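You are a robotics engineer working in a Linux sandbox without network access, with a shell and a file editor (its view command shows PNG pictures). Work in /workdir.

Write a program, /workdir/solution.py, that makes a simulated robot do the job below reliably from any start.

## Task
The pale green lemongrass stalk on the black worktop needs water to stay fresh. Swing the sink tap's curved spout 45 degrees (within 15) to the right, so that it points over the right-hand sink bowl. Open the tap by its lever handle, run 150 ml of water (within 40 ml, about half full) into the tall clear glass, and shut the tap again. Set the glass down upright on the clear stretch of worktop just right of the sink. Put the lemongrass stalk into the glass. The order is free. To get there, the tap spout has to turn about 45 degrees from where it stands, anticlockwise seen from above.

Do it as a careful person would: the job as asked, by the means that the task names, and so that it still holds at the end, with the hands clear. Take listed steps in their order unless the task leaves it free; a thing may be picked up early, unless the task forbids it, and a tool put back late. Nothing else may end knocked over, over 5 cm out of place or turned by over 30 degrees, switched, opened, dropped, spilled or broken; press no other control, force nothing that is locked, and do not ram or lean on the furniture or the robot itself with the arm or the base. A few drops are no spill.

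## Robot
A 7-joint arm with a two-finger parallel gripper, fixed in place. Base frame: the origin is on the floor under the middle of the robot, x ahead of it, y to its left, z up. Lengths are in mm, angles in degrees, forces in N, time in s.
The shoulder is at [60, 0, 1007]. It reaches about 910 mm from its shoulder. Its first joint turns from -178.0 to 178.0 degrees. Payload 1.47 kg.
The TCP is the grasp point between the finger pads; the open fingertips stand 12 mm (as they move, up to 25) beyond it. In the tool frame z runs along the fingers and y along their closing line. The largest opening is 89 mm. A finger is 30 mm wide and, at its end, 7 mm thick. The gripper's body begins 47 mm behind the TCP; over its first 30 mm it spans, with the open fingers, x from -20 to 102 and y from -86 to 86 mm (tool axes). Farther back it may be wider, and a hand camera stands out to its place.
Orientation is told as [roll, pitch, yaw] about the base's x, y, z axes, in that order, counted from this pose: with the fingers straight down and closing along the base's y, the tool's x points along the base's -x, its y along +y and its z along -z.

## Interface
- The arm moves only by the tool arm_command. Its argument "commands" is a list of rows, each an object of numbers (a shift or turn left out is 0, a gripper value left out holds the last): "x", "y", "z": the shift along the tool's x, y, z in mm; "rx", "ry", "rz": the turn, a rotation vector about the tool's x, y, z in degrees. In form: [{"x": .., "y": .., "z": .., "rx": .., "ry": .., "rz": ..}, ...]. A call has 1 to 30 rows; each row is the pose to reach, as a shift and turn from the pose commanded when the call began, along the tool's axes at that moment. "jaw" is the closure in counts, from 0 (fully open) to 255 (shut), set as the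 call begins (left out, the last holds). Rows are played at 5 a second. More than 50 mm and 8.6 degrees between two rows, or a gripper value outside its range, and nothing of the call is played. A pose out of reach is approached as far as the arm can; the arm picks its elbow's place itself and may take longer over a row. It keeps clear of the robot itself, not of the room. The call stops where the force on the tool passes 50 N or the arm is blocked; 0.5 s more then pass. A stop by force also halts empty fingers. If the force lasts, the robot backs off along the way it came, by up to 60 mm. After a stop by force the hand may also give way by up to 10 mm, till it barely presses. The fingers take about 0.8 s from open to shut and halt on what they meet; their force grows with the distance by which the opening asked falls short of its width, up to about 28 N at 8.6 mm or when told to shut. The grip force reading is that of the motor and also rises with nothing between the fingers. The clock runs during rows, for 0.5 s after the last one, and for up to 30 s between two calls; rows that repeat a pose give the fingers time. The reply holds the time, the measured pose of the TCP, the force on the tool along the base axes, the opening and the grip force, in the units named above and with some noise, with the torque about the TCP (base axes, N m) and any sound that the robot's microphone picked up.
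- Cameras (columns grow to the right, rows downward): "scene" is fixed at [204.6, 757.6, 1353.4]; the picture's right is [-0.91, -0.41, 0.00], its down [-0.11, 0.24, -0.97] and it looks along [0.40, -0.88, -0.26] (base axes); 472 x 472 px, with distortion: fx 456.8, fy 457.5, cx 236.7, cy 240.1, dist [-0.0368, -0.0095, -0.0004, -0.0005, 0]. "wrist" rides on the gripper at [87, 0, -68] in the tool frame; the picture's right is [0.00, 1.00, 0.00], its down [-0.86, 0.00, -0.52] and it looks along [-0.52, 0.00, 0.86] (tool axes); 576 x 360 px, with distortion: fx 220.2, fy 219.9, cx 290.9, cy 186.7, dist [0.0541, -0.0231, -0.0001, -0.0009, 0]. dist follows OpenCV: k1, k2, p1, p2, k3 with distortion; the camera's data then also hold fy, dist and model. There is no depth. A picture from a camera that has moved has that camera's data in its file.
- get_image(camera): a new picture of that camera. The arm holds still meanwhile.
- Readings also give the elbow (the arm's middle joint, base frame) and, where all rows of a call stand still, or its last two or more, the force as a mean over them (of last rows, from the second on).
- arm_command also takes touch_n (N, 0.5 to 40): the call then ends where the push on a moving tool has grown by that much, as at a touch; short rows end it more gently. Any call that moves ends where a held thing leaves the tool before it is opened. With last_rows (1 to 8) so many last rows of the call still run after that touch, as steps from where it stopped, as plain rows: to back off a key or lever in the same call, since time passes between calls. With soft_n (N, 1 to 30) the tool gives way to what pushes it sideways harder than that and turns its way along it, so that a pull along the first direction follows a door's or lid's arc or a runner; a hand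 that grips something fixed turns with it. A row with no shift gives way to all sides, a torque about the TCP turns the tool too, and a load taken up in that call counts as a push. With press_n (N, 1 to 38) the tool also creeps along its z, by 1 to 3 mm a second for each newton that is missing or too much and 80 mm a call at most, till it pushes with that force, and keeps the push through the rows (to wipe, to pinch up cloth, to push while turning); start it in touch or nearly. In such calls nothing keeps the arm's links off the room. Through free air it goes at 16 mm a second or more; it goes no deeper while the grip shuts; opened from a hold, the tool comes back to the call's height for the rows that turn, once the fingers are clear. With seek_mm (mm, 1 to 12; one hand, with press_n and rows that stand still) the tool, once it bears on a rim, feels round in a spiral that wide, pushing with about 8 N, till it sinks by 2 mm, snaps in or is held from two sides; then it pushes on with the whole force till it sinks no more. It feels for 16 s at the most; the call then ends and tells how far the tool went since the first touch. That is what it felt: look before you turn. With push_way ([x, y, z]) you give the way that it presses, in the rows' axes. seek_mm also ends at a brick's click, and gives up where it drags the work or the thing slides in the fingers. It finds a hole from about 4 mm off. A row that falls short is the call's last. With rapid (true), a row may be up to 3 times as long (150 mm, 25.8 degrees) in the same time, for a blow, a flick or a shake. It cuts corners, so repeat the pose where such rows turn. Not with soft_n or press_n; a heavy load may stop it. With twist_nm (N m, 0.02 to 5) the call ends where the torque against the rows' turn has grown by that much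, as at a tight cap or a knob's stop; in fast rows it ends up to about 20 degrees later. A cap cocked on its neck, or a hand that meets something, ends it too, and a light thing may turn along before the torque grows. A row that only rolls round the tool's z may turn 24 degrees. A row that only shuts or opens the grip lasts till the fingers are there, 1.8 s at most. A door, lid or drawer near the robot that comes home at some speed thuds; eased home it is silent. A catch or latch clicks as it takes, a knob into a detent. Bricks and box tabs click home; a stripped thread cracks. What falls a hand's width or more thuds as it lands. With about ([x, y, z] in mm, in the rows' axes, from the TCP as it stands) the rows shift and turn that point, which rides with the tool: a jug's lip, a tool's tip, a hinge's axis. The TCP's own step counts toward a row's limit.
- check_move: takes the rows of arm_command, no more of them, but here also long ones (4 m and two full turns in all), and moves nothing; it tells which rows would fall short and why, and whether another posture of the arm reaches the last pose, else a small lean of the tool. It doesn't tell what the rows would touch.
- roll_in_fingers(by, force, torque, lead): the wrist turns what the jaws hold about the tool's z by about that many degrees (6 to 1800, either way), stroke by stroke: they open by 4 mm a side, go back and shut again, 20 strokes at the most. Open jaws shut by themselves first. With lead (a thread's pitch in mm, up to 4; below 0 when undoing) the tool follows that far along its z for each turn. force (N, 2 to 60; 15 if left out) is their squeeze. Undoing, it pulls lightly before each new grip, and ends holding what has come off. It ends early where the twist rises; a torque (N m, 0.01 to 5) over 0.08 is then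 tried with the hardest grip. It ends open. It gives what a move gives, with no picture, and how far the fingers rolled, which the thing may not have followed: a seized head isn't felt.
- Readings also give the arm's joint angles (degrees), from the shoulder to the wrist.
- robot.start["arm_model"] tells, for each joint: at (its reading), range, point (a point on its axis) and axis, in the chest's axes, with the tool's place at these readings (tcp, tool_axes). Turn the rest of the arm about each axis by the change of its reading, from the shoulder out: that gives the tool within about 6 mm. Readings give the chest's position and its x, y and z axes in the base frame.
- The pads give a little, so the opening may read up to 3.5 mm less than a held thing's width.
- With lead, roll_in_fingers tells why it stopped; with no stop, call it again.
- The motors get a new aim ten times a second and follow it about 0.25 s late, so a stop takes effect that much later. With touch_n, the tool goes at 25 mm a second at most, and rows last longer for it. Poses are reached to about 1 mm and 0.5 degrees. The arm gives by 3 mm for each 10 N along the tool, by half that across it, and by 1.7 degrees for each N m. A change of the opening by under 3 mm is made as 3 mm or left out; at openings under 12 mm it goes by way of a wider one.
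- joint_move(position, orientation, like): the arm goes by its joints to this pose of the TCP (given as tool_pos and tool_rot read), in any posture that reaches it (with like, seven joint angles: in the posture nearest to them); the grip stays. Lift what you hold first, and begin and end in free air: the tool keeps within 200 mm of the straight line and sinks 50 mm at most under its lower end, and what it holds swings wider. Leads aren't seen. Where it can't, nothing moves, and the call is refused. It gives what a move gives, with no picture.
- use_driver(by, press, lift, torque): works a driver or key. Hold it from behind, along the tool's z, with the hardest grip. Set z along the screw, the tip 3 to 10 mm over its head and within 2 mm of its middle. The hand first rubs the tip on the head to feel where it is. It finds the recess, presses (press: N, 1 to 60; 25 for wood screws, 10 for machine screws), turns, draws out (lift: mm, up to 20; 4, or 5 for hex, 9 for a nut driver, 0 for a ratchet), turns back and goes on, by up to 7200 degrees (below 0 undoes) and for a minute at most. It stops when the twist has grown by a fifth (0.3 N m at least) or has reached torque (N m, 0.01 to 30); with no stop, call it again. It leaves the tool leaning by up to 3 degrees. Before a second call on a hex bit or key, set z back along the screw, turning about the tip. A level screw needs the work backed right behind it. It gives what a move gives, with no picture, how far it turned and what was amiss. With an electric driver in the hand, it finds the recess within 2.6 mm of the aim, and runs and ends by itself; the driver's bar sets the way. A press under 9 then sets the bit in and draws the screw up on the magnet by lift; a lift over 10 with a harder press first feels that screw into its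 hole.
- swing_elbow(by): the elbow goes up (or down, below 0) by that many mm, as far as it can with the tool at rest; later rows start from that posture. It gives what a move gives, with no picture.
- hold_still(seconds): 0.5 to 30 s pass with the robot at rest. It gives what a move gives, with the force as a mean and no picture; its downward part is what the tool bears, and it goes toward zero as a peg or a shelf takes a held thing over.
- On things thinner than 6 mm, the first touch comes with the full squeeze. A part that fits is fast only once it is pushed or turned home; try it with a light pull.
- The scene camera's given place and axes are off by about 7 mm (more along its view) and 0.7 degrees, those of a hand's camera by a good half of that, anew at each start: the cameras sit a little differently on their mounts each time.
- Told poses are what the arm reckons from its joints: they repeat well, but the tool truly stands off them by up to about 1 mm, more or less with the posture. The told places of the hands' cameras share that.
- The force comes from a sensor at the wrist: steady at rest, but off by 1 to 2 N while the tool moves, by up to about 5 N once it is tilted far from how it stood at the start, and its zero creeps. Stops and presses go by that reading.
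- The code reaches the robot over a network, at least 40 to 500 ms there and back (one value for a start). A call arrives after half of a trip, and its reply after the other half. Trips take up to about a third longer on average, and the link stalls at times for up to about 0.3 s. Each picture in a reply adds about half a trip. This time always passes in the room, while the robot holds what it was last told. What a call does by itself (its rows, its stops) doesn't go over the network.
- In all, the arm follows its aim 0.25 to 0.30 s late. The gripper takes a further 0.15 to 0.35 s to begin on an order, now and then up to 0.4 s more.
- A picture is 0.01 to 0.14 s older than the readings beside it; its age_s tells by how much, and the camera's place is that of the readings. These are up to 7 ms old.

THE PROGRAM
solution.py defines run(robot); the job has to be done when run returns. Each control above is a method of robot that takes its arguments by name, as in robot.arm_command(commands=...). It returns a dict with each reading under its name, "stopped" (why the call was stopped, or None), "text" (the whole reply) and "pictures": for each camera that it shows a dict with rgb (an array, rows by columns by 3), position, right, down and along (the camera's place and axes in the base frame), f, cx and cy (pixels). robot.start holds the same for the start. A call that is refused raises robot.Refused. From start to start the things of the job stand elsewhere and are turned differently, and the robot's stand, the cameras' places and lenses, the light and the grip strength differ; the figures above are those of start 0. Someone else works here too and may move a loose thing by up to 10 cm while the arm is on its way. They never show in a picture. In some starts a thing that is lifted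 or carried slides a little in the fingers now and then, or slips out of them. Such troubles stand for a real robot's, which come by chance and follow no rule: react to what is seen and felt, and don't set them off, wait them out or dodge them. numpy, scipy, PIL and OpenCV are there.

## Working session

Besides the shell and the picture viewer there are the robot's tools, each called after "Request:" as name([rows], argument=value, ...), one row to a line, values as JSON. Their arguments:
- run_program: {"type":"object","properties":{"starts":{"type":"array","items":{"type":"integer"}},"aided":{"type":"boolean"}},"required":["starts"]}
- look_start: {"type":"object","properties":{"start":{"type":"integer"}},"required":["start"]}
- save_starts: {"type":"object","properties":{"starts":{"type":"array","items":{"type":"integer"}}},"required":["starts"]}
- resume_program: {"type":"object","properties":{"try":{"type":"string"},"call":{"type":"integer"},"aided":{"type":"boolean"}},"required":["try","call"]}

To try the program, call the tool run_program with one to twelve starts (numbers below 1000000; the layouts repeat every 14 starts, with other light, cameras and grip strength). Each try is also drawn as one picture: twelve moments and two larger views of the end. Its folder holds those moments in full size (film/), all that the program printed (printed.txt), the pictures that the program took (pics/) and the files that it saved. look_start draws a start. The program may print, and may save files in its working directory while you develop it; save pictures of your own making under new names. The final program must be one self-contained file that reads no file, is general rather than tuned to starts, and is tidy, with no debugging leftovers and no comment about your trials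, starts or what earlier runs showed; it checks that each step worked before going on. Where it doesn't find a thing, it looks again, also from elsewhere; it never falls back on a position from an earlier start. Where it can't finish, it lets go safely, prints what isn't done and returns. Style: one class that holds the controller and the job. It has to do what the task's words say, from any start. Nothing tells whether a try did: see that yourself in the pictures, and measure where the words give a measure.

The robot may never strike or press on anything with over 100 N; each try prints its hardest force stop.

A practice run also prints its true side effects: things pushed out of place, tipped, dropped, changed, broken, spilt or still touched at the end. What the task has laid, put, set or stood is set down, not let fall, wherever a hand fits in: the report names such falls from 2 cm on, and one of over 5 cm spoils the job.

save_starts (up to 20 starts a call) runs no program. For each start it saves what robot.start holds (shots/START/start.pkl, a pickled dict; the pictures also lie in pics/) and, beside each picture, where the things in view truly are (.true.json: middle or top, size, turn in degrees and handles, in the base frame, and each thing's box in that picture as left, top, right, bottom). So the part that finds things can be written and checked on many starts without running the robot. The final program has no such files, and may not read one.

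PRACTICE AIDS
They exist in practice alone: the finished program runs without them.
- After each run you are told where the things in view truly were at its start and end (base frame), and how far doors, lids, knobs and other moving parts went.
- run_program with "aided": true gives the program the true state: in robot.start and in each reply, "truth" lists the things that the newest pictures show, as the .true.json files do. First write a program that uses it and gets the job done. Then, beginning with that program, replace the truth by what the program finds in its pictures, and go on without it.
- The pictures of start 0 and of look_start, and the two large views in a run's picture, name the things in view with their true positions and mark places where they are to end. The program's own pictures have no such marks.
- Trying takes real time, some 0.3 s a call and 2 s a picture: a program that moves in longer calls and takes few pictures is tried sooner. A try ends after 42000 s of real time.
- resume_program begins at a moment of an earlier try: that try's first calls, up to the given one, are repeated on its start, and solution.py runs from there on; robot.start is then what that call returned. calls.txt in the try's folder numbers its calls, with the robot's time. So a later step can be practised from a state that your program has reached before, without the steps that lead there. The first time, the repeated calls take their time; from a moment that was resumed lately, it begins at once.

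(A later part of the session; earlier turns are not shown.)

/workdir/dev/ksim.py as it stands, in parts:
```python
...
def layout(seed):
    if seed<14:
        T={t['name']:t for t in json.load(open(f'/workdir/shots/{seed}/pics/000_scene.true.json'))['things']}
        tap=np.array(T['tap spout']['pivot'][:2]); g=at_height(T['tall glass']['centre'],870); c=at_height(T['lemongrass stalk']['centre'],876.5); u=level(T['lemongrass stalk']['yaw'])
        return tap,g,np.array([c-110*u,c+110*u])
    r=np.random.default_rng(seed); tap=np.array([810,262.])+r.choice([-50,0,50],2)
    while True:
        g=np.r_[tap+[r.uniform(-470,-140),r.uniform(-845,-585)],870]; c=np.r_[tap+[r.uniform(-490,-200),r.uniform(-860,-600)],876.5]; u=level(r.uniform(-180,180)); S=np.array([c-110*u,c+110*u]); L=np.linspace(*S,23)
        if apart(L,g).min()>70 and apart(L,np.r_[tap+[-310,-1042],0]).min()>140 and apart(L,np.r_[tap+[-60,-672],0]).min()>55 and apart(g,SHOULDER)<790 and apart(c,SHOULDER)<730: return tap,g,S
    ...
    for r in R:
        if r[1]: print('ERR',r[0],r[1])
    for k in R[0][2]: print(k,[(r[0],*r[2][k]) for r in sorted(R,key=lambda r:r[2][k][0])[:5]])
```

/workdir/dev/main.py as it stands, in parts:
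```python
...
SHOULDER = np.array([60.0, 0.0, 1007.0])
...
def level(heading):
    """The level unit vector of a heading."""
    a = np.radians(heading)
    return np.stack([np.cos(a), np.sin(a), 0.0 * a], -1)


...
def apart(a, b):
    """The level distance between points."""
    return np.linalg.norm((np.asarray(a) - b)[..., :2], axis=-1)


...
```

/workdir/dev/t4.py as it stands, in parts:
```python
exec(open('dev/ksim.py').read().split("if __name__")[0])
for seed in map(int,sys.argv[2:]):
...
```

```bash
cd /workdir && python3 - <<'E'
k=open('dev/ksim.py').read()
k=k.replace("    r=np.random.default_rng(seed); tap=","""    if seed>=1000:
        r=np.random.default_rng(seed); tap,g0,S0=layout(seed%14); T=np.r_[tap,0]
        while True:
            d=r.uniform(60,100)*level(r.uniform(0,360)); g,S=(g0+d,S0) if seed//14%3==0 else (g0,S0+d); L=np.linspace(*S,23)
            ok=apart(L,g).min()>50 and all(apart(L,T+[x,y,0]).min()>q+8 and apart(g,T+[x,y,0])>q+45 for x,y,q in((-310,-1042,125),(-60,-672,38),(-30,-972,55)))
            if ok and (L-T)[:,0].mean()>-500 and (L-T)[:,1].max()<-500 and (L-T)[:,1].mean()<-560 and -490<(g-T)[0] and (g-T)[1]<-578: return tap,g,S
    r=np.random.default_rng(seed); tap=""")
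k=k.replace("if r[1]: print('ERR',r[0],r[1])","""if r[1]:
            tap,g,S=layout(r[0]); print('ERR',r[0],r[1][:110],'glass r',round(apart(g,SHOULDER)),'stalk r',apart(S,SHOULDER),S.mean(0)[:2]-tap)""")
open('dev/ksim.py','w').write(k)
E
python3 dev/ksim.py 1000 1252; cat dev/t4.py
```

```text
exec(open('dev/ksim.py').read().split("if __name__")[0])
for seed in map(int,sys.argv[2:]):
    tap,g,S=layout(seed); rb=Sim(seed%14,tap); job=Job(rb); job.setup(tap,g,S)
    try: job.run()
    except Trouble as e: print(e)
    print(seed,tap,g,S.ravel(),'glass',job.glass)
    tr=[t for t in rb.trace if sys.argv[1] in t[0]]
    for t in tr[:60:3]: print('  ',t[0],t[1],t[3])multiprocessing.pool.RemoteTraceback: 
"""
Traceback (most recent call last):
  File "/workdir/dev/ksim.py", line 91, in trial
    with contextlib.redirect_stdout(buf): job.run()
                                          ~~~~~~~^^
  File "<string>", line 1112, in run
  File "<string>", line 1112, in <genexpr>
  File "<string>", line 1099, in attempt
  File "<string>", line 1079, in let_go
  File "<string>", line 551, in rise
  File "<string>", line 561, in move
  File "<string>", line 561, in <genexpr>
  File "/workdir/dev/ksim.py", line 67, in play
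    s.robot.tag=f.f_code.co_name; return super().play(*a,**k)
                                         ~~~~~~~~~~~~^^^^^^^^
  File "<string>", line 514, in play
  File "/workdir/dev/ksim.py", line 34, in arm_command
    assert d<=50 and np.degrees((Rot.from_rotvec(v[3:],degrees=True)*Rot.from_rotvec(last[3:],degrees=True).inv()).magnitude())<=8.6,(s.tag,v,last)
           ^^^^^^^^^^^^^^^^^^^^^^^^^^^^^^^^^^^^^^^^^^^^^^^^^^^^^^^^^^^^^^^^^^^^^^^^^^^^^^^^^^^^^^^^^^^^^^^^^^^^^^^^^^^^^^^^^^^^^^^^^
AssertionError: ('rise', array([ 3., -0., -2., -9.,  0.,  6.]), array([0., 0., 0., 0., 0., 0.]))
"""

The above exception was the direct cause of the following exception:

Traceback (most recent call last):
  File "/workdir/dev/ksim.py", line 108, in <module>
    R=Pool().map(trial,range(int(sys.argv[1]),int(sys.argv[2])))
AssertionError: ('rise', array([ 3., -0., -2., -9.,  0.,  6.]), array([0., 0., 0., 0., 0., 0.]))
```

```bash
cd /workdir && ls && ls dev && wc -l dev/main.py && sed -n 1,420p dev/main.py
```

```text
dev
pics
runs
shots
solution.py
start0
tmp
base.py
cal.py
cam.py
data.py
e1.py
ed.py
fing.py
held.py
ksim.py
lev.py
lev2.py
lev3.py
lev4.py
main.py
main_v0.py
main_v1.py
mk.sh
mont.py
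t1.py
t2.py
t3.py
t4.py
test_clutter.py
test_see.py
test_stalk.py
wrap.py
1121 dev/main.py
"""Swing the tap's spout, half fill the glass, set it on the worktop and stand the lemongrass in it.

Lengths are in mm, angles in degrees, forces in N. The hand is posed by its TCP, a heading (the side its
camera is on, seen from above), a tilt (how far the fingers lean that way from straight down) and a roll
(how far they lean to the left of it).
"""
import collections
import itertools

import cv2
import numpy as np
from scipy import ndimage, optimize, stats
from scipy.spatial import cKDTree
from scipy.spatial.transform import Rotation

UP = np.array([0.0, 0.0, 1.0])
TOOL_DOWN = np.diag([-1.0, 1.0, -1.0])

# The arm and the hand.
SHOULDER = np.array([60.0, 0.0, 1007.0])
WRIST_BEHIND, WRIST_ASIDE, WRIST_REACH = 247.0, 76.0, 640.0
WRIST_TURN = 167.0
OPEN, JAW_COUNTS = 88.8, 2.85
ROW, SETTLED = 0.2, 0.36

# The sink unit, measured from the tap's axis: x toward the wall, y to the left.
WORKTOP_Z, BOWL_Z = 870.0, 700.0
SINK_X, SINK_Y, SINK_Z = (-459.4, 49.2), (-540.0, 376.0), 871.3
BOWL_X, BOWL_Y = (-420.0, -50.0), (-500.0, -90.0)
WORKTOP_FRONT = -530.0
STRETCH_MIDDLE, STRETCH_HALF = (-310.0, -732.0), (140.0, 110.0)
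SPOUT_RADIUS, SPOUT_GRIP_Z, SPOUT_WIDTH, ARCH_Z = 190.0, 1110.0, 26.0, 1137.0
LEVER_Y, LEVER_AXIS_Z, LEVER_GRIP, LEVER_ARM, LEVER_WIDTH = -65.0, 922.0, 78.0, 88.0, 12.0
FLOW_PER_DEGREE, LEVER_PLAY = 2.0, 3.0

# The glass (its bright rings as radius and height) and the stalk.
GLASS_HEIGHT, GLASS_RADIUS, GLASS_FLOOR = 125.0, 36.0, 12.0
GLASS_RINGS = ((34.8, 123.7), (27.8, 10.5))
WALL_HEIGHTS = np.arange(GLASS_FLOOR, GLASS_HEIGHT - 5)
WALL_RADII = np.interp(WALL_HEIGHTS, (GLASS_FLOOR, GLASS_HEIGHT), (26.5, 33.7))
STALK_LENGTH, STALK_WIDTH = 220.0, 13.0
STALK_OPENING, STALK_SQUEEZE, STALK_DEPTH = 36.0, 8.0, 21.0

# The job.
SPOUT_GOAL, LEVER_GOAL, WATER_GOAL, WATER_LEAST = 50.0, 14.0, 150.0, 115.0
GLASS, STALK = "the glass", "the lemongrass"
TRIES = 6
GLASS_GRIP, GLASS_SQUEEZE, GLASS_LIFT = GLASS_HEIGHT - 20.0, 55.0, 35.0
STALK_ELEVATION = 76.0
TRAVEL_Z, CARRY_Z = 1120.0, WORKTOP_Z + GLASS_GRIP + GLASS_LIFT
BOWL_FRONT, BOWL_ENTRY, BOWL_HEADING = (-345.0, -230.0), (-258.0, -284.0), 52.0
SINK_VIEWS = (((430.0, 60.0, 1200.0), 5.0, 42.0), ((380.0, -150.0, 1220.0), 0.0, 40.0), ((380.0, 250.0, 1220.0), 0.0, 40.0))
WORKTOP_VIEWS = ((-330.0, -600.0, -30.0), (-300.0, -800.0, -40.0), (-470.0, -770.0, -75.0), (-470.0, -640.0, -45.0))


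class Trouble(Exception):
    """A step did not work."""


def level(heading):
    """The level unit vector of a heading."""
    a = np.radians(heading)
    return np.stack([np.cos(a), np.sin(a), 0.0 * a], -1)


def at_height(point, z):
    return np.array([point[0], point[1], z], float)


def bearing(point):
    """The heading from the shoulder to a point."""
    return float(np.degrees(np.arctan2(point[1] - SHOULDER[1], point[0] - SHOULDER[0])))


def wrap(angle):
    return (angle + 180.0) % 360.0 - 180.0


def apart(a, b):
    """The level distance between points."""
    return np.linalg.norm((np.asarray(a) - b)[..., :2], axis=-1)


def tool_axes(heading, tilt, roll=0.0):
    """The tool's x, y and z as columns."""
    turn = Rotation.from_euler("yxz", [tilt, -roll, heading + 180.0], degrees=True)
    return turn.as_matrix() @ TOOL_DOWN


def reachable(point, *angles, spare=0.0):
    fingers = tool_axes(*angles)[:, 2]
    arm = point - WRIST_BEHIND * fingers - SHOULDER
    along = arm @ fingers
    return np.hypot(np.linalg.norm(arm - along * fingers) - WRIST_ASIDE, along) < WRIST_REACH - spare


def within_reach(point, *angles):
    """The point, drawn in toward the shoulder as far as is needed to reach it."""
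    point = np.array(point, float)
    for _ in range(100):
        if reachable(point, *angles, spare=12.0):
            break
        point = point - 4.0 * level(bearing(point))
    return point


def fingertip(opening):
    """How far the fingertips stand beyond the TCP."""
    return 24.5 - 13.0 * (opening / OPEN) ** 2.4


def hand_points(opening):
    """Points on the outside of the fingers, the gripper, its camera and the wrist, in the tool frame."""
    half = opening / 2
    knuckle = 52.0 + 0.77 * half
    boxes = [((-15, 15), (-half - 14, half + 14), (-25, 0, fingertip(opening))),
             ((-7, 7), (-knuckle, knuckle), (-65, -45)),
             ((-26, 0, 26), (-50, 0, 50), (-50, -100)),
             ((-58,), (-20, 20), (-85, -125)),
             ((60, 85, 110), (-22, 22), (-68, -105)),
             ((-40, 0, 40), (-42, 0, 42), (-150, -200, -250))]
    return np.array([p for box in boxes for p in itertools.product(*box)], float)


def sample(image, pixels):
    """An image's values at pixel places of any shape."""
    flat = np.clip(pixels, -9, 9999).reshape(-1, 2).astype(np.float32)
    count = len(flat)
    flat = np.resize(flat, (-(-count // 1024), 1024, 2))
    values = cv2.remap(image, flat, None, cv2.INTER_LINEAR, borderMode=cv2.BORDER_CONSTANT)
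    return values.reshape(-1, *image.shape[2:])[:count].reshape(pixels.shape[:-1] + image.shape[2:])


def plane(middle, half, step, z):
    """A square grid of points at a height."""
    ticks = np.arange(-half, half + step / 2, step)
    x, y = np.meshgrid(middle[0] + ticks, middle[1] + ticks, indexing="ij")
    return np.stack([x, y, np.full_like(x, z)], -1)


class LemongrassJob:
    """The controller and the job."""

    def __init__(self, robot):
        self.robot = robot
        self.reading = robot.start
        self.pos, self.axes = self.measured()
        self.heading, self.tilt, self.roll = bearing(self.pos) - robot.start["joint angles"][6], 0.0, 0.0
        self.mount = np.zeros(6)
        self.balance = np.ones(3, np.float32)
        self.sink = None
        self.view = None
        self.views = []
        self.clutter = None
        self.glass = None
        self.glass_tilt = 30.0
        self.stalk = None
        self.held = None
        self.squeeze = 0.0
        self.spout = 0.0
        self.spout_swung = False
        self.dry_wall = None
        self.water = 0.0
        self.poured = 0.0
        self.flow = 0.0
        self.lag = 0.0
        self.tap_open = False
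        self.stalk_stands = False

    # ------------------------------------------------------------------ seeing

    def picture(self, shot):
        """A wrist picture with its camera, the tool's pose and a mask of what the hand does not hide."""
        tcp, tool = self.measured()
        view = {"rgb": np.asarray(shot["rgb"], np.float32), "origin": np.array(shot["position"], float),
                "axes": np.array([shot["right"], shot["down"], shot["along"]], float),
                "focal": np.array([shot["f"], shot.get("fy", shot["f"])]), "centre": np.array([shot["cx"], shot["cy"]]),
                "dist": np.array(shot.get("dist", np.zeros(5)), float),
                "tcp": tcp, "tool": tool, "opening": self.reading["gripper_width"]}
        view["grey"] = view["rgb"].mean(2)
        self.mask_hand(view)
        return view

    def look(self):
        self.view = self.picture(self.robot.get_image(camera="wrist")["pictures"]["wrist"])
        return self.view

    def mask_hand(self, view, margin=2.0):
        half, tip = view["opening"] / 2, fingertip(view["opening"]) + margin
        parts = []
        for side in (-1, 1):
            finger = itertools.product((-16, 16), (side * (half - margin), side * (half + 12 + margin)), (tip, -25))
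            knuckle = itertools.product((-16, 16), (side * (half - 12), side * (half + 45)), (-20, -45))
            parts += [np.array(list(part), float) @ view["tool"].T for part in (finger, knuckle)]
        if self.held == GLASS:
            ring = (GLASS_RADIUS + margin) * level(np.arange(0.0, 360.0, 20.0))
            parts.append(np.vstack([ring + (GLASS_HEIGHT - GLASS_GRIP) * UP, ring - GLASS_GRIP * UP]))
        view["clear"] = np.ones(view["grey"].shape, np.float32)
        for part in parts:
            corners = self.project(view, view["tcp"] + part)
            cv2.fillConvexPoly(view["clear"], cv2.convexHull(corners.astype(np.int32)), 0.0)

    def project(self, view, points, mount=None):
        """Pixel places of points, seen by the camera as it truly sits on its mount."""
        mount = self.mount if mount is None else mount
        origin = view["origin"] + mount[:3] @ view["axes"]
        axes = Rotation.from_rotvec(mount[3:], degrees=True).as_matrix().T @ view["axes"]
        seen = (points - origin) @ axes.T
        depth = np.maximum(seen[..., 2], 1.0)
        x, y = seen[..., 0] / depth, seen[..., 1] / depth
        k1, k2, p1, p2, k3 = view["dist"]
        r2 = np.minimum(x * x + y * y, 2.6)
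        bend = 1 + r2 * (k1 + r2 * (k2 + r2 * k3))
        bent = np.stack([x * bend + p2 * r2 + 2 * x * (p1 * y + p2 * x) * (r2 < 2.6),
                         y * bend + p1 * r2 + 2 * y * (p1 * y + p2 * x) * (r2 < 2.6)], -1)
        return bent * view["focal"] + view["centre"]

    def colours(self, view, points):
        """White-balanced colours at points, and whether the picture shows each."""
        pixels = self.project(view, points)
        return sample(view["rgb"], pixels) * self.balance, sample(view["clear"], pixels) > 0.99

    def place(self, x, y, z, sink=None):
        """Base-frame points from places measured along the sink unit."""
        sink = self.sink if sink is None else sink
        x, y, z = np.broadcast_arrays(x, y, z)
        return (np.array([sink[0], sink[1], 0.0]) + x[..., None] * level(sink[2])
                + y[..., None] * level(sink[2] + 90) + z[..., None] * UP)

    def along_sink(self, points):
        """The x and y of base-frame points along the sink unit."""
        offset = points - at_height(self.sink, 0.0)
        return offset @ level(self.sink[2]), offset @ level(self.sink[2] + 90)

    def sink_edges(self, sink):
        """Points on the sink's outline, the edges' directions, and the ways to their bright side."""
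        xs, ys = np.linspace(SINK_X[0] + 35, SINK_X[1] - 35, 24), np.linspace(SINK_Y[0] + 35, SINK_Y[1] - 35, 36)
        sides = [(SINK_X[0], ys, 0), (SINK_X[1], ys, 180), (xs, SINK_Y[0], 90), (xs, SINK_Y[1], 270)]
        points = [self.place(x, y, SINK_Z, sink) for x, y, _ in sides]
        inward = np.concatenate([np.tile(level(sink[2] + side[2]), (len(p), 1)) for side, p in zip(sides, points)])
        return np.concatenate(points), np.cross(inward, UP), inward

    @staticmethod
    def finger_edges(view):
        """The same for the outline of the open fingers."""
        inner = view["opening"] / 2
        edges = []
        for side in (-1, 1):
            edges += [((15.1, side * (inner + y), 10.8), (0, 1, 0), (0, 0, 1)) for y in np.linspace(3, 6, 5)]
            edges += [((x, side * inner, 10.9), (1, 0, 0), (0, -side, 0)) for x in np.linspace(-11, 11, 8)]
            edges += [((-14.2, side * inner, z), (0, 0, 1), (0, -side, 0)) for z in np.linspace(-16, 7, 8)]
            edges += [((15.1, side * (inner + 7.3), z), (0, 0, 1), (0, side, 0)) for z in np.linspace(-3, 9, 8)]
        points, along, bright = np.array(edges, float).transpose(1, 0, 2) @ view["tool"].T
        return points + view["tcp"], along, bright

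    def match_edges(self, view, edges, span):
        """For each point of an outline: whether a dark-to-bright step is near it, its pixel, and its normal."""
        points, along, bright = edges
        pixels = self.project(view, points)
        tangent = self.project(view, points + along) - pixels
        normal = tangent[:, ::-1] * [1, -1] / (np.linalg.norm(tangent, axis=1, keepdims=True) + 1e-9)
        normal *= np.sign(((self.project(view, points + bright) - pixels) * normal).sum(1, keepdims=True))
        steps = np.arange(-span, span + 0.01, 0.25)
        trials = pixels[:, None] + steps[:, None] * normal[:, None]
        rise = sample(view["grey"], trials + normal[:, None]) - sample(view["grey"], trials - normal[:, None])
        rise = ndimage.gaussian_filter1d(rise, 2, axis=1)
        best = rise.argmax(1)
        inside = ((pixels > span + 2) & (pixels < np.array(view["grey"].shape[::-1]) - span - 3)).all(1)
        found = inside & (rise.max(1) > 15) & (best > 0) & (best < len(steps) - 1)
        return found, trials[np.arange(len(best)), best], normal

    def calibrate_on_fingers(self):
        """A first guess of the camera's shift on its mount, from where the dark fingers show."""
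        ticks = np.arange(-16.0, 16.1, 2.0)
        shifts = np.array(list(itertools.product(ticks, repeat=3)))
        score = 0.0
        for view in self.views:
            points, _, bright = self.finger_edges(view)
            moved = points - (shifts @ view["axes"])[:, None]
            outside, inside = (sample(view["grey"], self.project(view, moved + gap * bright, np.zeros(6)))
                               for gap in (1.5, -1.5))
            score = score + np.clip(outside - inside, -60, 150).mean(1)
        self.mount = np.r_[shifts[score.argmax()], 0.0, 0.0, 0.0]
        for view in self.views:
            self.mask_hand(view)

    def search_sink(self):
        """The rough place and turn of the sink, whose steel outline is bright on the black worktop."""
        step, best = 5.0, (0.0, None)
        for turn in np.arange(-12.0, 12.1, 1.5):
            x, y = np.meshgrid(np.arange(-50, 1300, step), np.arange(-900, 1100, step), indexing="ij")
            grid = self.place(x, y, SINK_Z, (0.0, 0.0, turn))
            length, width = round((SINK_X[1] - SINK_X[0]) / step), round((SINK_Y[1] - SINK_Y[0]) / step)
            score = 0.0
            for view in self.views:
                rgb, shown = self.colours(view, grid)
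                light = np.log(rgb.mean(2) + 10)
                for axis, (size, other) in enumerate(((length, width), (width, length))):
                    rise = np.clip(np.roll(light, -2, axis) - np.roll(light, 2, axis), -0.7, 0.7)
                    rise = rise * np.roll(shown, -2, axis) * np.roll(shown, 2, axis)
                    side = other * ndimage.uniform_filter1d(rise, other, 1 - axis, mode="constant", origin=-(other // 2))
                    score = score + side - np.roll(side, -size, axis)
            score = score[:-length, :-width] / (1.4 * (length + width) * len(self.views))
            i, j = np.unravel_index(score.argmax(), score.shape)
            if score[i, j] > best[0]:
                tap = self.place(x[i, j] - SINK_X[0], y[i, j] - SINK_Y[0], 0.0, (0.0, 0.0, turn))
                best = (score[i, j], np.array([tap[0], tap[1], turn]))
        return best[1] if best[0] > 0.25 else None

    def fit_sink(self):
        """Fit the sink's place and the camera's mount together; tells whether the outline truly fits."""
        fingers = [self.finger_edges(view) for view in self.views]
        for span in (7.0, 4.0, 2.5, 2.5):
            marks = []
            for view, finger in zip(self.views, fingers):
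                outline = self.sink_edges(self.sink)
                found, pixels, normal = self.match_edges(view, outline, span)
                found &= sample(view["clear"], self.project(view, outline[0])) > 0.99
                marks.append((view, None, found, pixels, normal))
                marks.append((view, finger[0], *self.match_edges(view, finger, span)))

            def misfit(guess):
                outline = self.sink_edges(guess[6:])[0]
                errors = [((self.project(view, outline if points is None else points, guess[:6]) - pixels) * normal).sum(1)[found]
                          for view, points, found, pixels, normal in marks]
                return np.concatenate(errors + [guess[:6] * [0.1, 0.1, 0.1, 1.5, 1.5, 1.5]])

            fit = optimize.least_squares(misfit, np.r_[self.mount, self.sink], loss="cauchy", f_scale=0.7)
            self.mount, self.sink = fit.x[:6], fit.x[6:]
        for view in self.views:
            self.mask_hand(view)
        steel = [self.colours(view, self.place(-12.0, np.linspace(-400, -130, 40), SINK_Z)) for view in self.views]
        steel = np.concatenate([rgb[shown] for rgb, shown in steel]) / self.balance
        if len(steel):
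            tint = np.median(steel / steel.mean(1, keepdims=True).clip(1), axis=0)
            self.balance = (1 / tint).astype(np.float32)
        return sum(found.sum() for _, points, found, _, _ in marks if points is None) > 80 and np.median(np.abs(fit.fun)) < 0.8

    def ring_scores(self, view, centres, radius):
        """How well a thin pale ring shows round each centre (0 to 1), and how much of it is in sight."""
        spokes = level(np.arange(0.0, 360.0, 10.0))
        gap = 2.0 + 1.6 * np.linalg.norm(centres.reshape(-1, 3).mean(0) - view["origin"]) / view["focal"][0]
        ring, shown = self.colours(view, centres[..., None, :] + radius * spokes)
        contrast = np.inf
        for side in (-gap, gap):
            beside, also = self.colours(view, centres[..., None, :] + (radius + side) * spokes)
            step = ring - beside
            contrast = np.minimum(contrast, np.abs(step.mean(-1)) + 1.5 * np.abs(step[..., 1] - step[..., 0]))
            shown &= also
        pale = (ring[..., 1] > 70) & (ring[..., 1] > 1.02 * ring[..., 0]) & (ring[..., 2] > 0.85 * ring[..., 1])
        score = (np.tanh(contrast / 40) * pale * shown).sum(-1) / np.maximum(shown.sum(-1), len(spokes) / 2)
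        return score, shown.mean(-1)

    def glass_scores(self, views, feet):
        total, weight = 0.0, 0.0
        for view in views:
            for (radius, height), share in zip(GLASS_RINGS, (1.0, 0.4)):
                score, shown = self.ring_scores(view, feet + height * UP, radius)
                total, weight = total + share * score, weight + share * (shown > 0.3)
        return total / np.maximum(weight, 1.0)

    def find_glass(self, views, near, spread):
        """The foot of the upright glass within spread of a place, or None."""
        feet = plane(near, spread, 3.0, near[2])
        rough = 0.0
        for view in views:
            rgb, shown = self.colours(view, plane(near, spread + 45, 3.0, near[2] + GLASS_RINGS[0][1]))
            green = rgb[..., 1] + 2 * (rgb[..., 1] - rgb[..., 0]).clip(-30, 30)
            ridge = np.clip(green - ndimage.median_filter(green, 7), -10, 40) * shown
            ring = np.abs(np.linalg.norm(plane((0, 0), 45, 3.0, 0.0), axis=-1) - GLASS_RINGS[0][0]) < 2.0
            rough = rough + cv2.matchTemplate(ridge.astype(np.float32), ring.astype(np.float32), cv2.TM_CCORR)
        peaks = np.argwhere(rough == ndimage.maximum_filter(rough, 7))
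        peaks = peaks[np.argsort(-rough[tuple(peaks.T)])[:10]]
        best, foot = 0.0, None
        for peak in peaks:
            guess = feet[tuple(peak)]
            for half, step in ((4.5, 1.5), (1.5, 0.5)):
                trials = plane(guess, half, step, near[2]).reshape(-1, 3)
                scores = self.glass_scores(views, trials)
                guess = trials[scores.argmax()]
            if scores.max() > best:
                best, foot = scores.max(), guess
        self.score = best
        return foot if best > 0.4 else None

    def wall_colours(self, view):
        """The logarithm of the colours on the glass's inner wall as seen from above, by height and angle."""
        side = np.degrees(np.arctan2(*(self.glass - view["origin"])[1::-1]))
        wall = WALL_HEIGHTS[:, None, None] * UP + WALL_RADII[:, None, None] * level(side + np.linspace(-60, 60, 49))
        return np.log(self.colours(view, self.glass + wall)[0] + 12)

    def water_seen(self, view):
        """The ml in the glass, by the highest level edge that the dry wall did not show."""
        change = self.wall_colours(view) - self.dry_wall
        change += 2 * (change - change.mean(-1, keepdims=True))
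        edge = np.median(np.linalg.norm(ndimage.gaussian_filter(change, (2, 2, 0), order=(1, 0, 0)), axis=-1), axis=1)
        edge *= (WALL_HEIGHTS > 35) & (WALL_HEIGHTS < GLASS_HEIGHT - 8)
        lines = np.flatnonzero((edge == ndimage.maximum_filter1d(edge, 5)) & (edge > max(0.016, 0.6 * edge.max())))
        return float(np.pi * (WALL_RADII[:lines.max(initial=0)] ** 2).sum() / 1000)

    @staticmethod
    def lime(rgb):
        """How strongly colours are the stalk's pale yellow-green."""
        red, green, blue = np.moveaxis(rgb, -1, 0)
        return ((green - blue) + 2 * (green - red)).clip(0) * ((green > 100) & (red > 0.85 * green) & (blue < 0.98 * green))

    def stalk_evidence(self, rgb, gap):
        """How well a line of that colour shows along the first axis (0 to 1), against places a gap beside it."""
        lime = self.lime(rgb)
        return np.clip((lime - np.maximum(np.roll(lime, gap, 1), np.roll(lime, -gap, 1))) / 20, 0, 1)

    def find_stalk(self, view, near, spread):
        """The thick and the thin end of the stalk where it lies on the worktop, or None."""
        step = 2.5
        middle = at_height(near, WORKTOP_Z + STALK_WIDTH / 2)
        rgb, shown = self.colours(view, plane(middle, spread, step, middle[2]))
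        rgb, centre = rgb * shown[..., None], (len(rgb) - 1) / 2
        square = plane((0.0, 0.0), centre, 1.0, 0.0)
        best = (0.0, None, None)
        for turn in np.arange(0.0, 180.0, 2.5):
```

```bash
cd /workdir && sed -n 420,780p dev/main.py
```

```text
        for turn in np.arange(0.0, 180.0, 2.5):
            grid = square[..., :1] * level(turn) + square[..., 1:2] * level(turn + 90)
            evidence = self.stalk_evidence(sample(rgb, centre + grid[..., 1::-1]), 5)
            score = cv2.blur(evidence, (3, round(STALK_LENGTH / step)), borderType=cv2.BORDER_CONSTANT)
            peak = np.unravel_index(score.argmax(), score.shape)
            if score[peak] > best[0]:
                best = (score[peak], middle + step * grid[peak], level(turn))
        self.score = best[0]
        return self.measure_stalk(view, *best[1:]) if best[0] > 0.3 else None

    def measure_stalk(self, view, middle, way):
        """The stalk's ends along a line, thick end first, if a stalk of the right length lies there."""
        along, across = np.arange(-STALK_LENGTH, STALK_LENGTH, 1.0), np.arange(-18.0, 18.1, 0.25)
        aside = np.cross(UP, way)
        rgb, shown = self.colours(view, middle + along[:, None, None] * way + across[:, None] * aside)
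        core = np.abs(across) < 4.1
        seen = shown[:, core].all(1)
        on = (self.stalk_evidence(ndimage.gaussian_filter(rgb, (1, 4, 0)), 48)[:, core].max(1) > 0.6) & seen
        runs, count = ndimage.label(ndimage.binary_closing(on | ~seen, np.ones(25)))
        if not count:
            return None
        rows = np.flatnonzero(on & (runs == 1 + np.argmax(ndimage.sum(on, runs, range(1, count + 1)))))
        if len(rows) < 100:
            return None
        tips, camera = along[rows[[0, -1]]], view["origin"] - middle
        tips = tips + np.array([0.5, -0.5]) * STALK_WIDTH * np.abs(tips - camera @ way) / camera[2]
        free = np.array([seen[rows[0] - 6:rows[0]].all(), seen[rows[-1]:rows[-1] + 6].all()])
        if not free.any() or np.ptp(tips) > STALK_LENGTH + 20 or (free.all() and np.ptp(tips) < STALK_LENGTH - 25):
            return None
        halves = np.array([-0.5, 0.5]) * STALK_LENGTH
        stations = (tips - halves)[free].mean() + halves
        body = rows[6:-6]
        green = rgb[body, :, 1]
        plain = shown[body].all(1) & (green[:, np.abs(across) > 14].max(1) < 0.5 * green[:, core].mean(1))
        rise = ndimage.gaussian_filter1d(np.where(plain[:, None], green, self.lime(rgb[body])), 3.0, axis=1, order=1)
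        left, right = across[rise.argmax(1)], across[rise.argmin(1)]
        use = plain if plain.sum() > 50 and np.ptp(along[body][plain]) > 110 else np.ones(len(body), bool)
        taper = stats.theilslopes((right - left)[use], along[body][use])[0]
        line = stats.theilslopes((right + left)[use] / 2, along[body][use], method="joint")
        ends = middle + stations[:, None] * way + (line[1] + line[0] * stations)[:, None] * aside
        self.taper, self.length = taper * 220, np.ptp(tips)
        return ends[::-1] if taper > 0 else ends

    def stalk_in_glass(self, view):
        """Whether a picture shows the stalk leaning from the glass's floor against its rim, on any side."""
        sides = level(np.arange(0.0, 360.0, 4.0))[:, None]
        shares = np.linspace(0.6, 1.6, 30)[:, None]
        best = 0.0
        for start in (-20.0, -10.0, 0.0):
            foot, rim = start * sides + GLASS_FLOOR * UP, 27.0 * sides + GLASS_HEIGHT * UP
            rgb, shown = self.colours(view, self.glass + foot + shares * (rim - foot))
            best = max(best, ((self.lime(rgb) > 12) & shown).mean(1).max())
        self.stood = best
        return best > 0.7

    def map_clutter(self):
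        """Points that things on the worktop may fill: those that no picture shows bare black worktop behind."""
        x, y, z = np.meshgrid(np.arange(WORKTOP_FRONT + 10, 110, 10.0), np.arange(SINK_Y[0] - 640, SINK_Y[0], 10.0),
                              np.arange(WORKTOP_Z + 30, WORKTOP_Z + 215, 12.0), indexing="ij")
        points = self.place(x, y, z)
        bare, covered = np.zeros(x.shape, bool), np.zeros(x.shape, int)
        for view in self.views:
            rgb, shown = self.colours(view, points)
            rays = points - view["origin"]
            behind_x, behind_y = self.along_sink(view["origin"] + rays * (WORKTOP_Z - view["origin"][2]) / rays[..., 2:])
            shown &= (behind_x > WORKTOP_FRONT + 5) & (behind_y < SINK_Y[0] - 5)
            light = rgb.max(-1)
            dark = (light < 0.45 * np.percentile(view["grey"], 92)) & (light - rgb.min(-1) < 14 + 0.2 * light)
            bare |= shown & dark
            covered += shown & ~dark
        filled = ndimage.binary_opening(~bare & (covered >= 2), np.ones((2, 2, 2)))
        labels, _ = ndimage.label(filled)
        standing = np.setdiff1d(labels[:, :, :3], np.r_[0, np.flatnonzero(np.bincount(labels.ravel()) < 400)])
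        points = points[np.isin(labels, standing)]
        if self.glass is not None:
            points = points[np.linalg.norm((points - self.glass)[:, :2], axis=1) > GLASS_RADIUS + 10]
        self.clutter = cKDTree(np.vstack([points, self.place(*np.meshgrid([125.0], np.arange(-1200, 0, 10.0), np.arange(880, 1400, 10.0))).reshape(-1, 3)]))

    # ------------------------------------------------------------------ moving

    def measured(self):
        """The TCP and the tool's axes as last read."""
        turn = Rotation.from_euler("xyz", self.reading["tool_rot"], degrees=True)
        return np.array(self.reading["tool_pos"], float), turn.as_matrix() @ TOOL_DOWN

    def play(self, poses, opening=None, touch=None, coupled=False):
        """Play (position, heading, tilt, roll) poses as one call; tells whether a touch ended it."""
        rows = []
        for pos, *angles in poses:
            turn = Rotation.from_matrix(self.axes.T @ tool_axes(*angles)).as_rotvec(degrees=True)
            rows.append(dict(zip(("x", "y", "z", "rx", "ry", "rz"), np.r_[(pos - self.pos) @ self.axes, turn].tolist())))
        options = {} if touch is None else {"touch_n": touch}
        if opening is not None:
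            options["jaw"] = round(min(255.0, (OPEN - opening) * JAW_COUNTS))
        self.reading = self.robot.arm_command(commands=rows, **options)
        self.track(poses, coupled and not self.reading["stopped"])
        touched = self.check_reply(touch)
        if "out of reach" in self.reading["text"] and np.linalg.norm(self.measured()[0] - poses[-1][0]) > 6:
            raise Trouble("a pose was out of reach")
        return touched

    def check_reply(self, touch=None):
        """Make sure that what is held is still there and that nothing but a wanted touch stopped the arm."""
        stopped = self.reading["stopped"]
        if self.held and stopped and "left the tool" in stopped:
            self.reading = self.robot.hold_still(seconds=1.0)
        if self.held and self.reading["gripper_width"] < self.squeeze + 1.5:
            name, self.held = self.held, None
            if name == GLASS:
                self.glass = None
            raise Trouble(f"{name} slipped out of the fingers")
        if stopped and not (touch and "as was asked" in stopped):
            raise Trouble(stopped)
        return bool(stopped)

    def track(self, poses, coupled=False):
        """Take up the pose that the arm has come to; a hand coupled to something stiff keeps the one commanded."""
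        pos, axes = self.measured()
        turns = [np.degrees(Rotation.from_matrix(axes.T @ tool_axes(*pose[1:])).magnitude()) for pose in poses]
        nearest = len(poses) - 1 if coupled else np.argmin(turns)
        self.heading, self.tilt, self.roll = poses[nearest][1:]
        self.pos = poses[-1][0] if coupled else pos
        self.axes = tool_axes(*poses[nearest][1:]) if coupled or turns[nearest] < 1.5 else axes

    def pose_at(self, pos):
        """A pose with the hand turned as it is now."""
        return pos, self.heading, self.tilt, self.roll

    def rise(self, z, step=40.0):
        """Go up to a height, drawing in where the arm would not reach."""
        if self.pos[2] < z - 5:
            self.move(within_reach(*self.pose_at(at_height(self.pos, z))), step=step)

    def move(self, pos, heading=None, tilt=None, roll=None, step=40.0, opening=None, touch=None):
        """Go straight to a pose, easing in and out, by step mm a row; tells whether a touch ended it."""
        start = np.r_[self.pos, self.heading, self.tilt, self.roll]
        way = np.r_[pos, [old if new is None else new for old, new in zip(start[3:], (heading, tilt, roll))]] - start
        count = int(max(np.linalg.norm(way[:3]) / step, np.linalg.norm(way[3:]) / min(7.0, step / 5)))
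        count += 1 if touch else 3
        pace = np.ones(count) if touch else np.minimum(np.minimum(np.arange(1, count + 1), np.arange(count, 0, -1)), 3)
        poses = [(p[:3], *p[3:]) for p in start + np.outer(np.cumsum(pace) / pace.sum(), way)]
        return any(self.play(poses[first:first + 24], opening, touch) for first in range(0, count, 24))

    def travel(self, pos, heading, tilt, opening):
        """Take the empty hand to a pose, over the top of what stands on the worktop."""
        if apart(pos, self.pos) > 25 or abs(heading - self.heading) > 20:
            self.leave_bowl()
            self.rise(TRAVEL_Z)
            self.jump(within_reach(at_height(pos, max(pos[2], TRAVEL_Z)), heading, tilt), heading, tilt)
        if np.linalg.norm(pos - self.pos) > 2 or abs(opening - self.reading["gripper_width"]) > 3:
            self.move(pos, heading, tilt, 0.0, opening=opening)

    def jump(self, pos, heading, tilt):
        """Go to a pose in free air by the joints, into an upright posture; by way of an easier pose if need be."""
        for ease in (0.0, 1.0, 2.0):
            pose = (pos + 25 * ease * UP, heading, tilt - 12 * ease * (tilt > 40), 0.0)
            turn = Rotation.from_matrix(tool_axes(*pose[1:]) @ TOOL_DOWN).as_euler("xyz", degrees=True)
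            like = [bearing(pos), 0.0, 0.0, 110.0, 0.0, 70.0 - 1.3 * pose[2], bearing(pos) - heading]
            try:
                self.reading = self.robot.joint_move(position=pose[0].tolist(), orientation=turn.tolist(), like=like)
            except self.robot.Refused:
                continue
            self.track([pose])
            self.check_reply()
            break
        if ease:
            self.move(pos, heading, tilt, 0.0)

    def set_jaws(self, opening, coupled=False):
        """Drive the fingers to an opening; gives the width that they come to."""
        self.play([self.pose_at(self.pos)] * 4, opening, coupled=coupled)
        return self.reading["gripper_width"]

    def grip(self, name, width, squeeze=0.0):
        """Close on a thing, as far as the opening squeeze, and make sure that it is there."""
        before, self.squeeze = self.reading["gripper_width"], squeeze
        if not max(0.75 * width, squeeze + 2) < self.set_jaws(squeeze, coupled=True) < width + 4:
            self.set_jaws(before)
            raise Trouble(f"{name} is not between the fingers")
        return name

    def release(self, opening):
        self.held = None
        self.set_jaws(opening)

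    # ------------------------------------------------------------------ planning

    def room(self, points, glass=None):
        """How far the nearest of the points is from the clutter, and from a glass."""
        gap = self.clutter.query(points.reshape(-1, 3), distance_upper_bound=100)[0].min()
        return min(gap, 100.0 if glass is None else self.room_by_glass(points, glass))

    @staticmethod
    def room_by_glass(points, glass):
        beside, above = apart(points, glass) - GLASS_RADIUS, points[..., 2] - glass[2] - GLASS_HEIGHT
        return np.hypot(beside.clip(0), above.clip(0)).min()

    @staticmethod
    def hand_at(opening, pos, *angles):
        return pos + hand_points(opening) @ tool_axes(*angles).T

    def plan_glass_grip(self, foot, tilts):
        """The heading and tilt that hold a glass at a place on the worktop with most room to spare."""
        grip, options = foot + GLASS_GRIP * UP, []
        for turn, tilt in itertools.product(np.arange(-60.0, 61.0, 15.0), tilts):
            heading = bearing(foot) + turn
            if reachable(grip + 70 * UP, heading, tilt):
                gap = self.room(self.hand_at(OPEN, grip, heading, tilt))
                options.append((min(gap, 35.0) - 0.1 * abs(turn) - 0.3 * (tilt - tilts[0]), heading, tilt))
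        return max(options, default=None)

    def stalk_grips(self):
        """The ways to grip the lying stalk; the end that is to go into the glass lies behind the hand."""
        grips = []
        for (low, high), merit in ((self.stalk, 0.0), (self.stalk[::-1], -24.0)):
            way = (high - low) / STALK_LENGTH
            for length, tilt, lean in itertools.product((152.0, 140.0, 170.0, 190.0), (0.0, -12.0, -25.0, 12.0), (0.0, 7.0)):
                spot = low + length * way
                turn = wrap(np.degrees(np.arctan2(way[1], way[0])) - bearing(spot))
                angles = (bearing(spot) + np.clip(turn, -WRIST_TURN, WRIST_TURN), tilt, -lean * np.sign(turn))
                pos = spot - STALK_DEPTH * tool_axes(*angles)[:, 2] + (0.26 * abs(tilt) + 0.3 * lean) * UP
                if reachable(pos + 20 * UP, *angles):
                    hand = np.vstack([self.hand_at(STALK_OPENING, pos + lift * UP, *angles) for lift in (0, 45, 90)])
                    grips.append({"pos": pos, "angles": angles, "length": length, "hand": hand, "gap": self.room(hand),
                                  "merit": merit - 0.1 * abs(length - 152) - 0.4 * abs(tilt) - 0.8 * lean})
        return grips

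    def plan_stalk_grip(self, grips, glass):
        """The best of the grips with the glass standing at a place, and its score."""
        gaps = [min(grip["gap"], self.room_by_glass(grip["hand"], glass)) for grip in grips]
        scores = [min(gap, 30.0) + grip["merit"] - 100 * (gap < 6) for gap, grip in zip(gaps, grips)]
        return (grips[int(np.argmax(scores))], max(scores)) if grips else (None, 0.0)

    def plan_stand(self):
        """A place for the glass on the clear stretch that leaves room to pick the stalk up."""
        grips, options = self.stalk_grips(), []
        stalk = np.linspace(*self.stalk, 23)
        stalk = np.vstack([stalk, stalk - np.clip(apart(stalk[11], SHOULDER) - 620, 0, 70) * level(bearing(stalk[11]))])
        for dx, dy in itertools.product(*(np.linspace(10 - half, half - 10, 9) for half in STRETCH_HALF)):
            foot = self.place(STRETCH_MIDDLE[0] + dx, STRETCH_MIDDLE[1] + dy, WORKTOP_Z)
            gap = min(apart(stalk, foot).min(), self.room(foot + np.outer([40, 80, 120], UP))) - GLASS_RADIUS
            hold = self.plan_glass_grip(foot, [self.glass_tilt]) if gap > 20 else None
            if hold:
                score = hold[0] + self.plan_stalk_grip(grips, foot)[1] + 0.5 * min(gap, 50.0) - 0.06 * np.hypot(dx, dy)
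                score -= 0.2 * max(600.0 - apart(foot, SHOULDER), 0.0)
                options.append((score, hold[1], foot))
        if not options:
            raise Trouble("there is no room for the glass on the worktop")
        return max(options, key=lambda option: option[0])[1:]

    def plan_carry(self, foot, heading):
        """The (position, heading) stops that take the glass low from a place to the bowl, round what stands between."""
        first = np.r_[at_height(foot, CARRY_Z), heading]
        last = np.r_[self.place(*BOWL_ENTRY, CARRY_Z), self.sink[2] + BOWL_HEADING]
        options = []
        bends = [self.place(x, y, CARRY_Z) for x, y in itertools.product((-260, -330, -400), (-560, -640, -720))]
        for bend in [[]] + [[np.r_[pos, bearing(pos)]] for pos in bends]:
            stops = [first, *bend, last]
            cost = 60.0 * len(bend)
            for start, end in zip(stops, stops[1:]):
                way = np.linspace(start, end, 16)
                gaps = [min(self.room(self.hand_at(2 * GLASS_RADIUS, pose[:3], pose[3], self.glass_tilt)),
                            self.room(pose[:3] - np.outer([0, 50, 100], UP)) - GLASS_RADIUS) for pose in way]
                cost += apart(start, end) * (1 + 0.05 * np.mean(np.clip(25 - np.array(gaps), 0, None) ** 2))
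            options.append((cost, [(stop[:3], stop[3]) for stop in stops]))
        return min(options, key=lambda option: option[0])[1]

    # ------------------------------------------------------------------ finding

    def worktop_views(self, first=0, last=None):
        """Pictures of the worktop beside the sink, from one place after another."""
        for x, y, heading in WORKTOP_VIEWS[first:last]:
            heading += self.sink[2]
            self.travel(within_reach(self.place(x, y, 1200.0), heading, 38.0), heading, 38.0, OPEN)
            yield self.look()

    def survey(self):
        """Find the sink, calibrate the camera on it, and map the worktop."""
        self.views = self.views or [self.picture(self.robot.start["pictures"]["wrist"])]
        for pos, heading, tilt in SINK_VIEWS:
            self.jump(np.array(pos), heading, tilt)
            self.views.append(self.look())
            self.calibrate_on_fingers()
            self.sink = self.search_sink()
            if self.sink is not None and self.fit_sink():
                break
        else:
            self.sink = None
            raise Trouble("the sink was not found")
        views = list(self.worktop_views())
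        self.views += views
        self.fit_sink()
        self.glass = self.find_glass(views, self.place(*STRETCH_MIDDLE, WORKTOP_Z), 360)
        for view in views[::-1]:
            if self.stalk is None:
                self.stalk = self.find_stalk(view, self.place(*STRETCH_MIDDLE, WORKTOP_Z), 400)
        self.map_clutter()

    def locate_glass(self):
        """Look for the glass under the hand, on the worktop and in the bowl."""
        def views():
            yield self.look()
            yield from self.worktop_views(0, 2)
            self.enter_bowl(self.place(*BOWL_ENTRY, 900.0))
            yield self.look()
            yield from self.worktop_views(2)

        for view in views():
            if self.hand_in_bowl():
                self.glass = self.find_glass([view], self.place(np.mean(BOWL_X), np.mean(BOWL_Y), BOWL_Z), 180)
            else:
                self.glass = self.find_glass([view], self.place(*STRETCH_MIDDLE, WORKTOP_Z), 360)
            if self.glass is not None:
                return
        raise Trouble("the glass was not found standing")

    def locate_stalk(self):
        """Look for the stalk, which may lie on the worktop or, seen from two places, stand in the glass."""
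        sightings = 0
        for view in self.worktop_views():
            if self.glass_on_stretch():
                foot = self.find_glass([view], self.glass, 130)
                self.glass = self.glass if foot is None else foot
            if self.glass_on_stretch() and self.stalk_in_glass(view):
                sightings += 1
                self.stalk_stands = sightings == 2
            else:
                self.stalk = self.find_stalk(view, self.place(*STRETCH_MIDDLE, WORKTOP_Z), 400)
            if self.stalk_stands or self.stalk is not None:
                return
        raise Trouble("the lemongrass was not found")

    # ------------------------------------------------------------------ the tap

    def outlet(self, angle, z):
        """The point at a height on the line of the spout's outlet."""
        return self.place(*(-SPOUT_RADIUS * level(angle)[:2]), z)

    def under_outlet(self, z):
        """Where the glass catches the stream and still leaves the fingers room to the bowl's corner."""
        return self.outlet(self.spout, z) - 11.0 * level(self.sink[2] + 56.0)

    def swing_spout(self):
        """Lead the spout round between the fingers, and feel that it is there at the start and the end."""
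        def pose(angle):
            outlet = self.outlet(angle, SPOUT_GRIP_Z)
            return outlet, bearing(outlet), 65.0, 0.0

        pos, heading, tilt, _ = pose(self.spout)
        self.travel(pos - 90 * tool_axes(heading, tilt)[:, 2], heading, tilt, OPEN)
        self.move(pos - 45 * self.axes[:, 2])
        try:
            if self.move(pos, step=5.0, touch=8.0):
                raise Trouble("the hand met something on its way to the spout")
            self.grip("the spout", SPOUT_WIDTH)
            self.set_jaws(SPOUT_WIDTH + 8)
            try:
                self.play([pose(angle) for angle in np.linspace(self.spout, SPOUT_GOAL, 21)[1:]])
            finally:
                x, y = self.along_sink(self.pos)
                self.spout = float(np.degrees(np.arctan2(-y, -x)))
```

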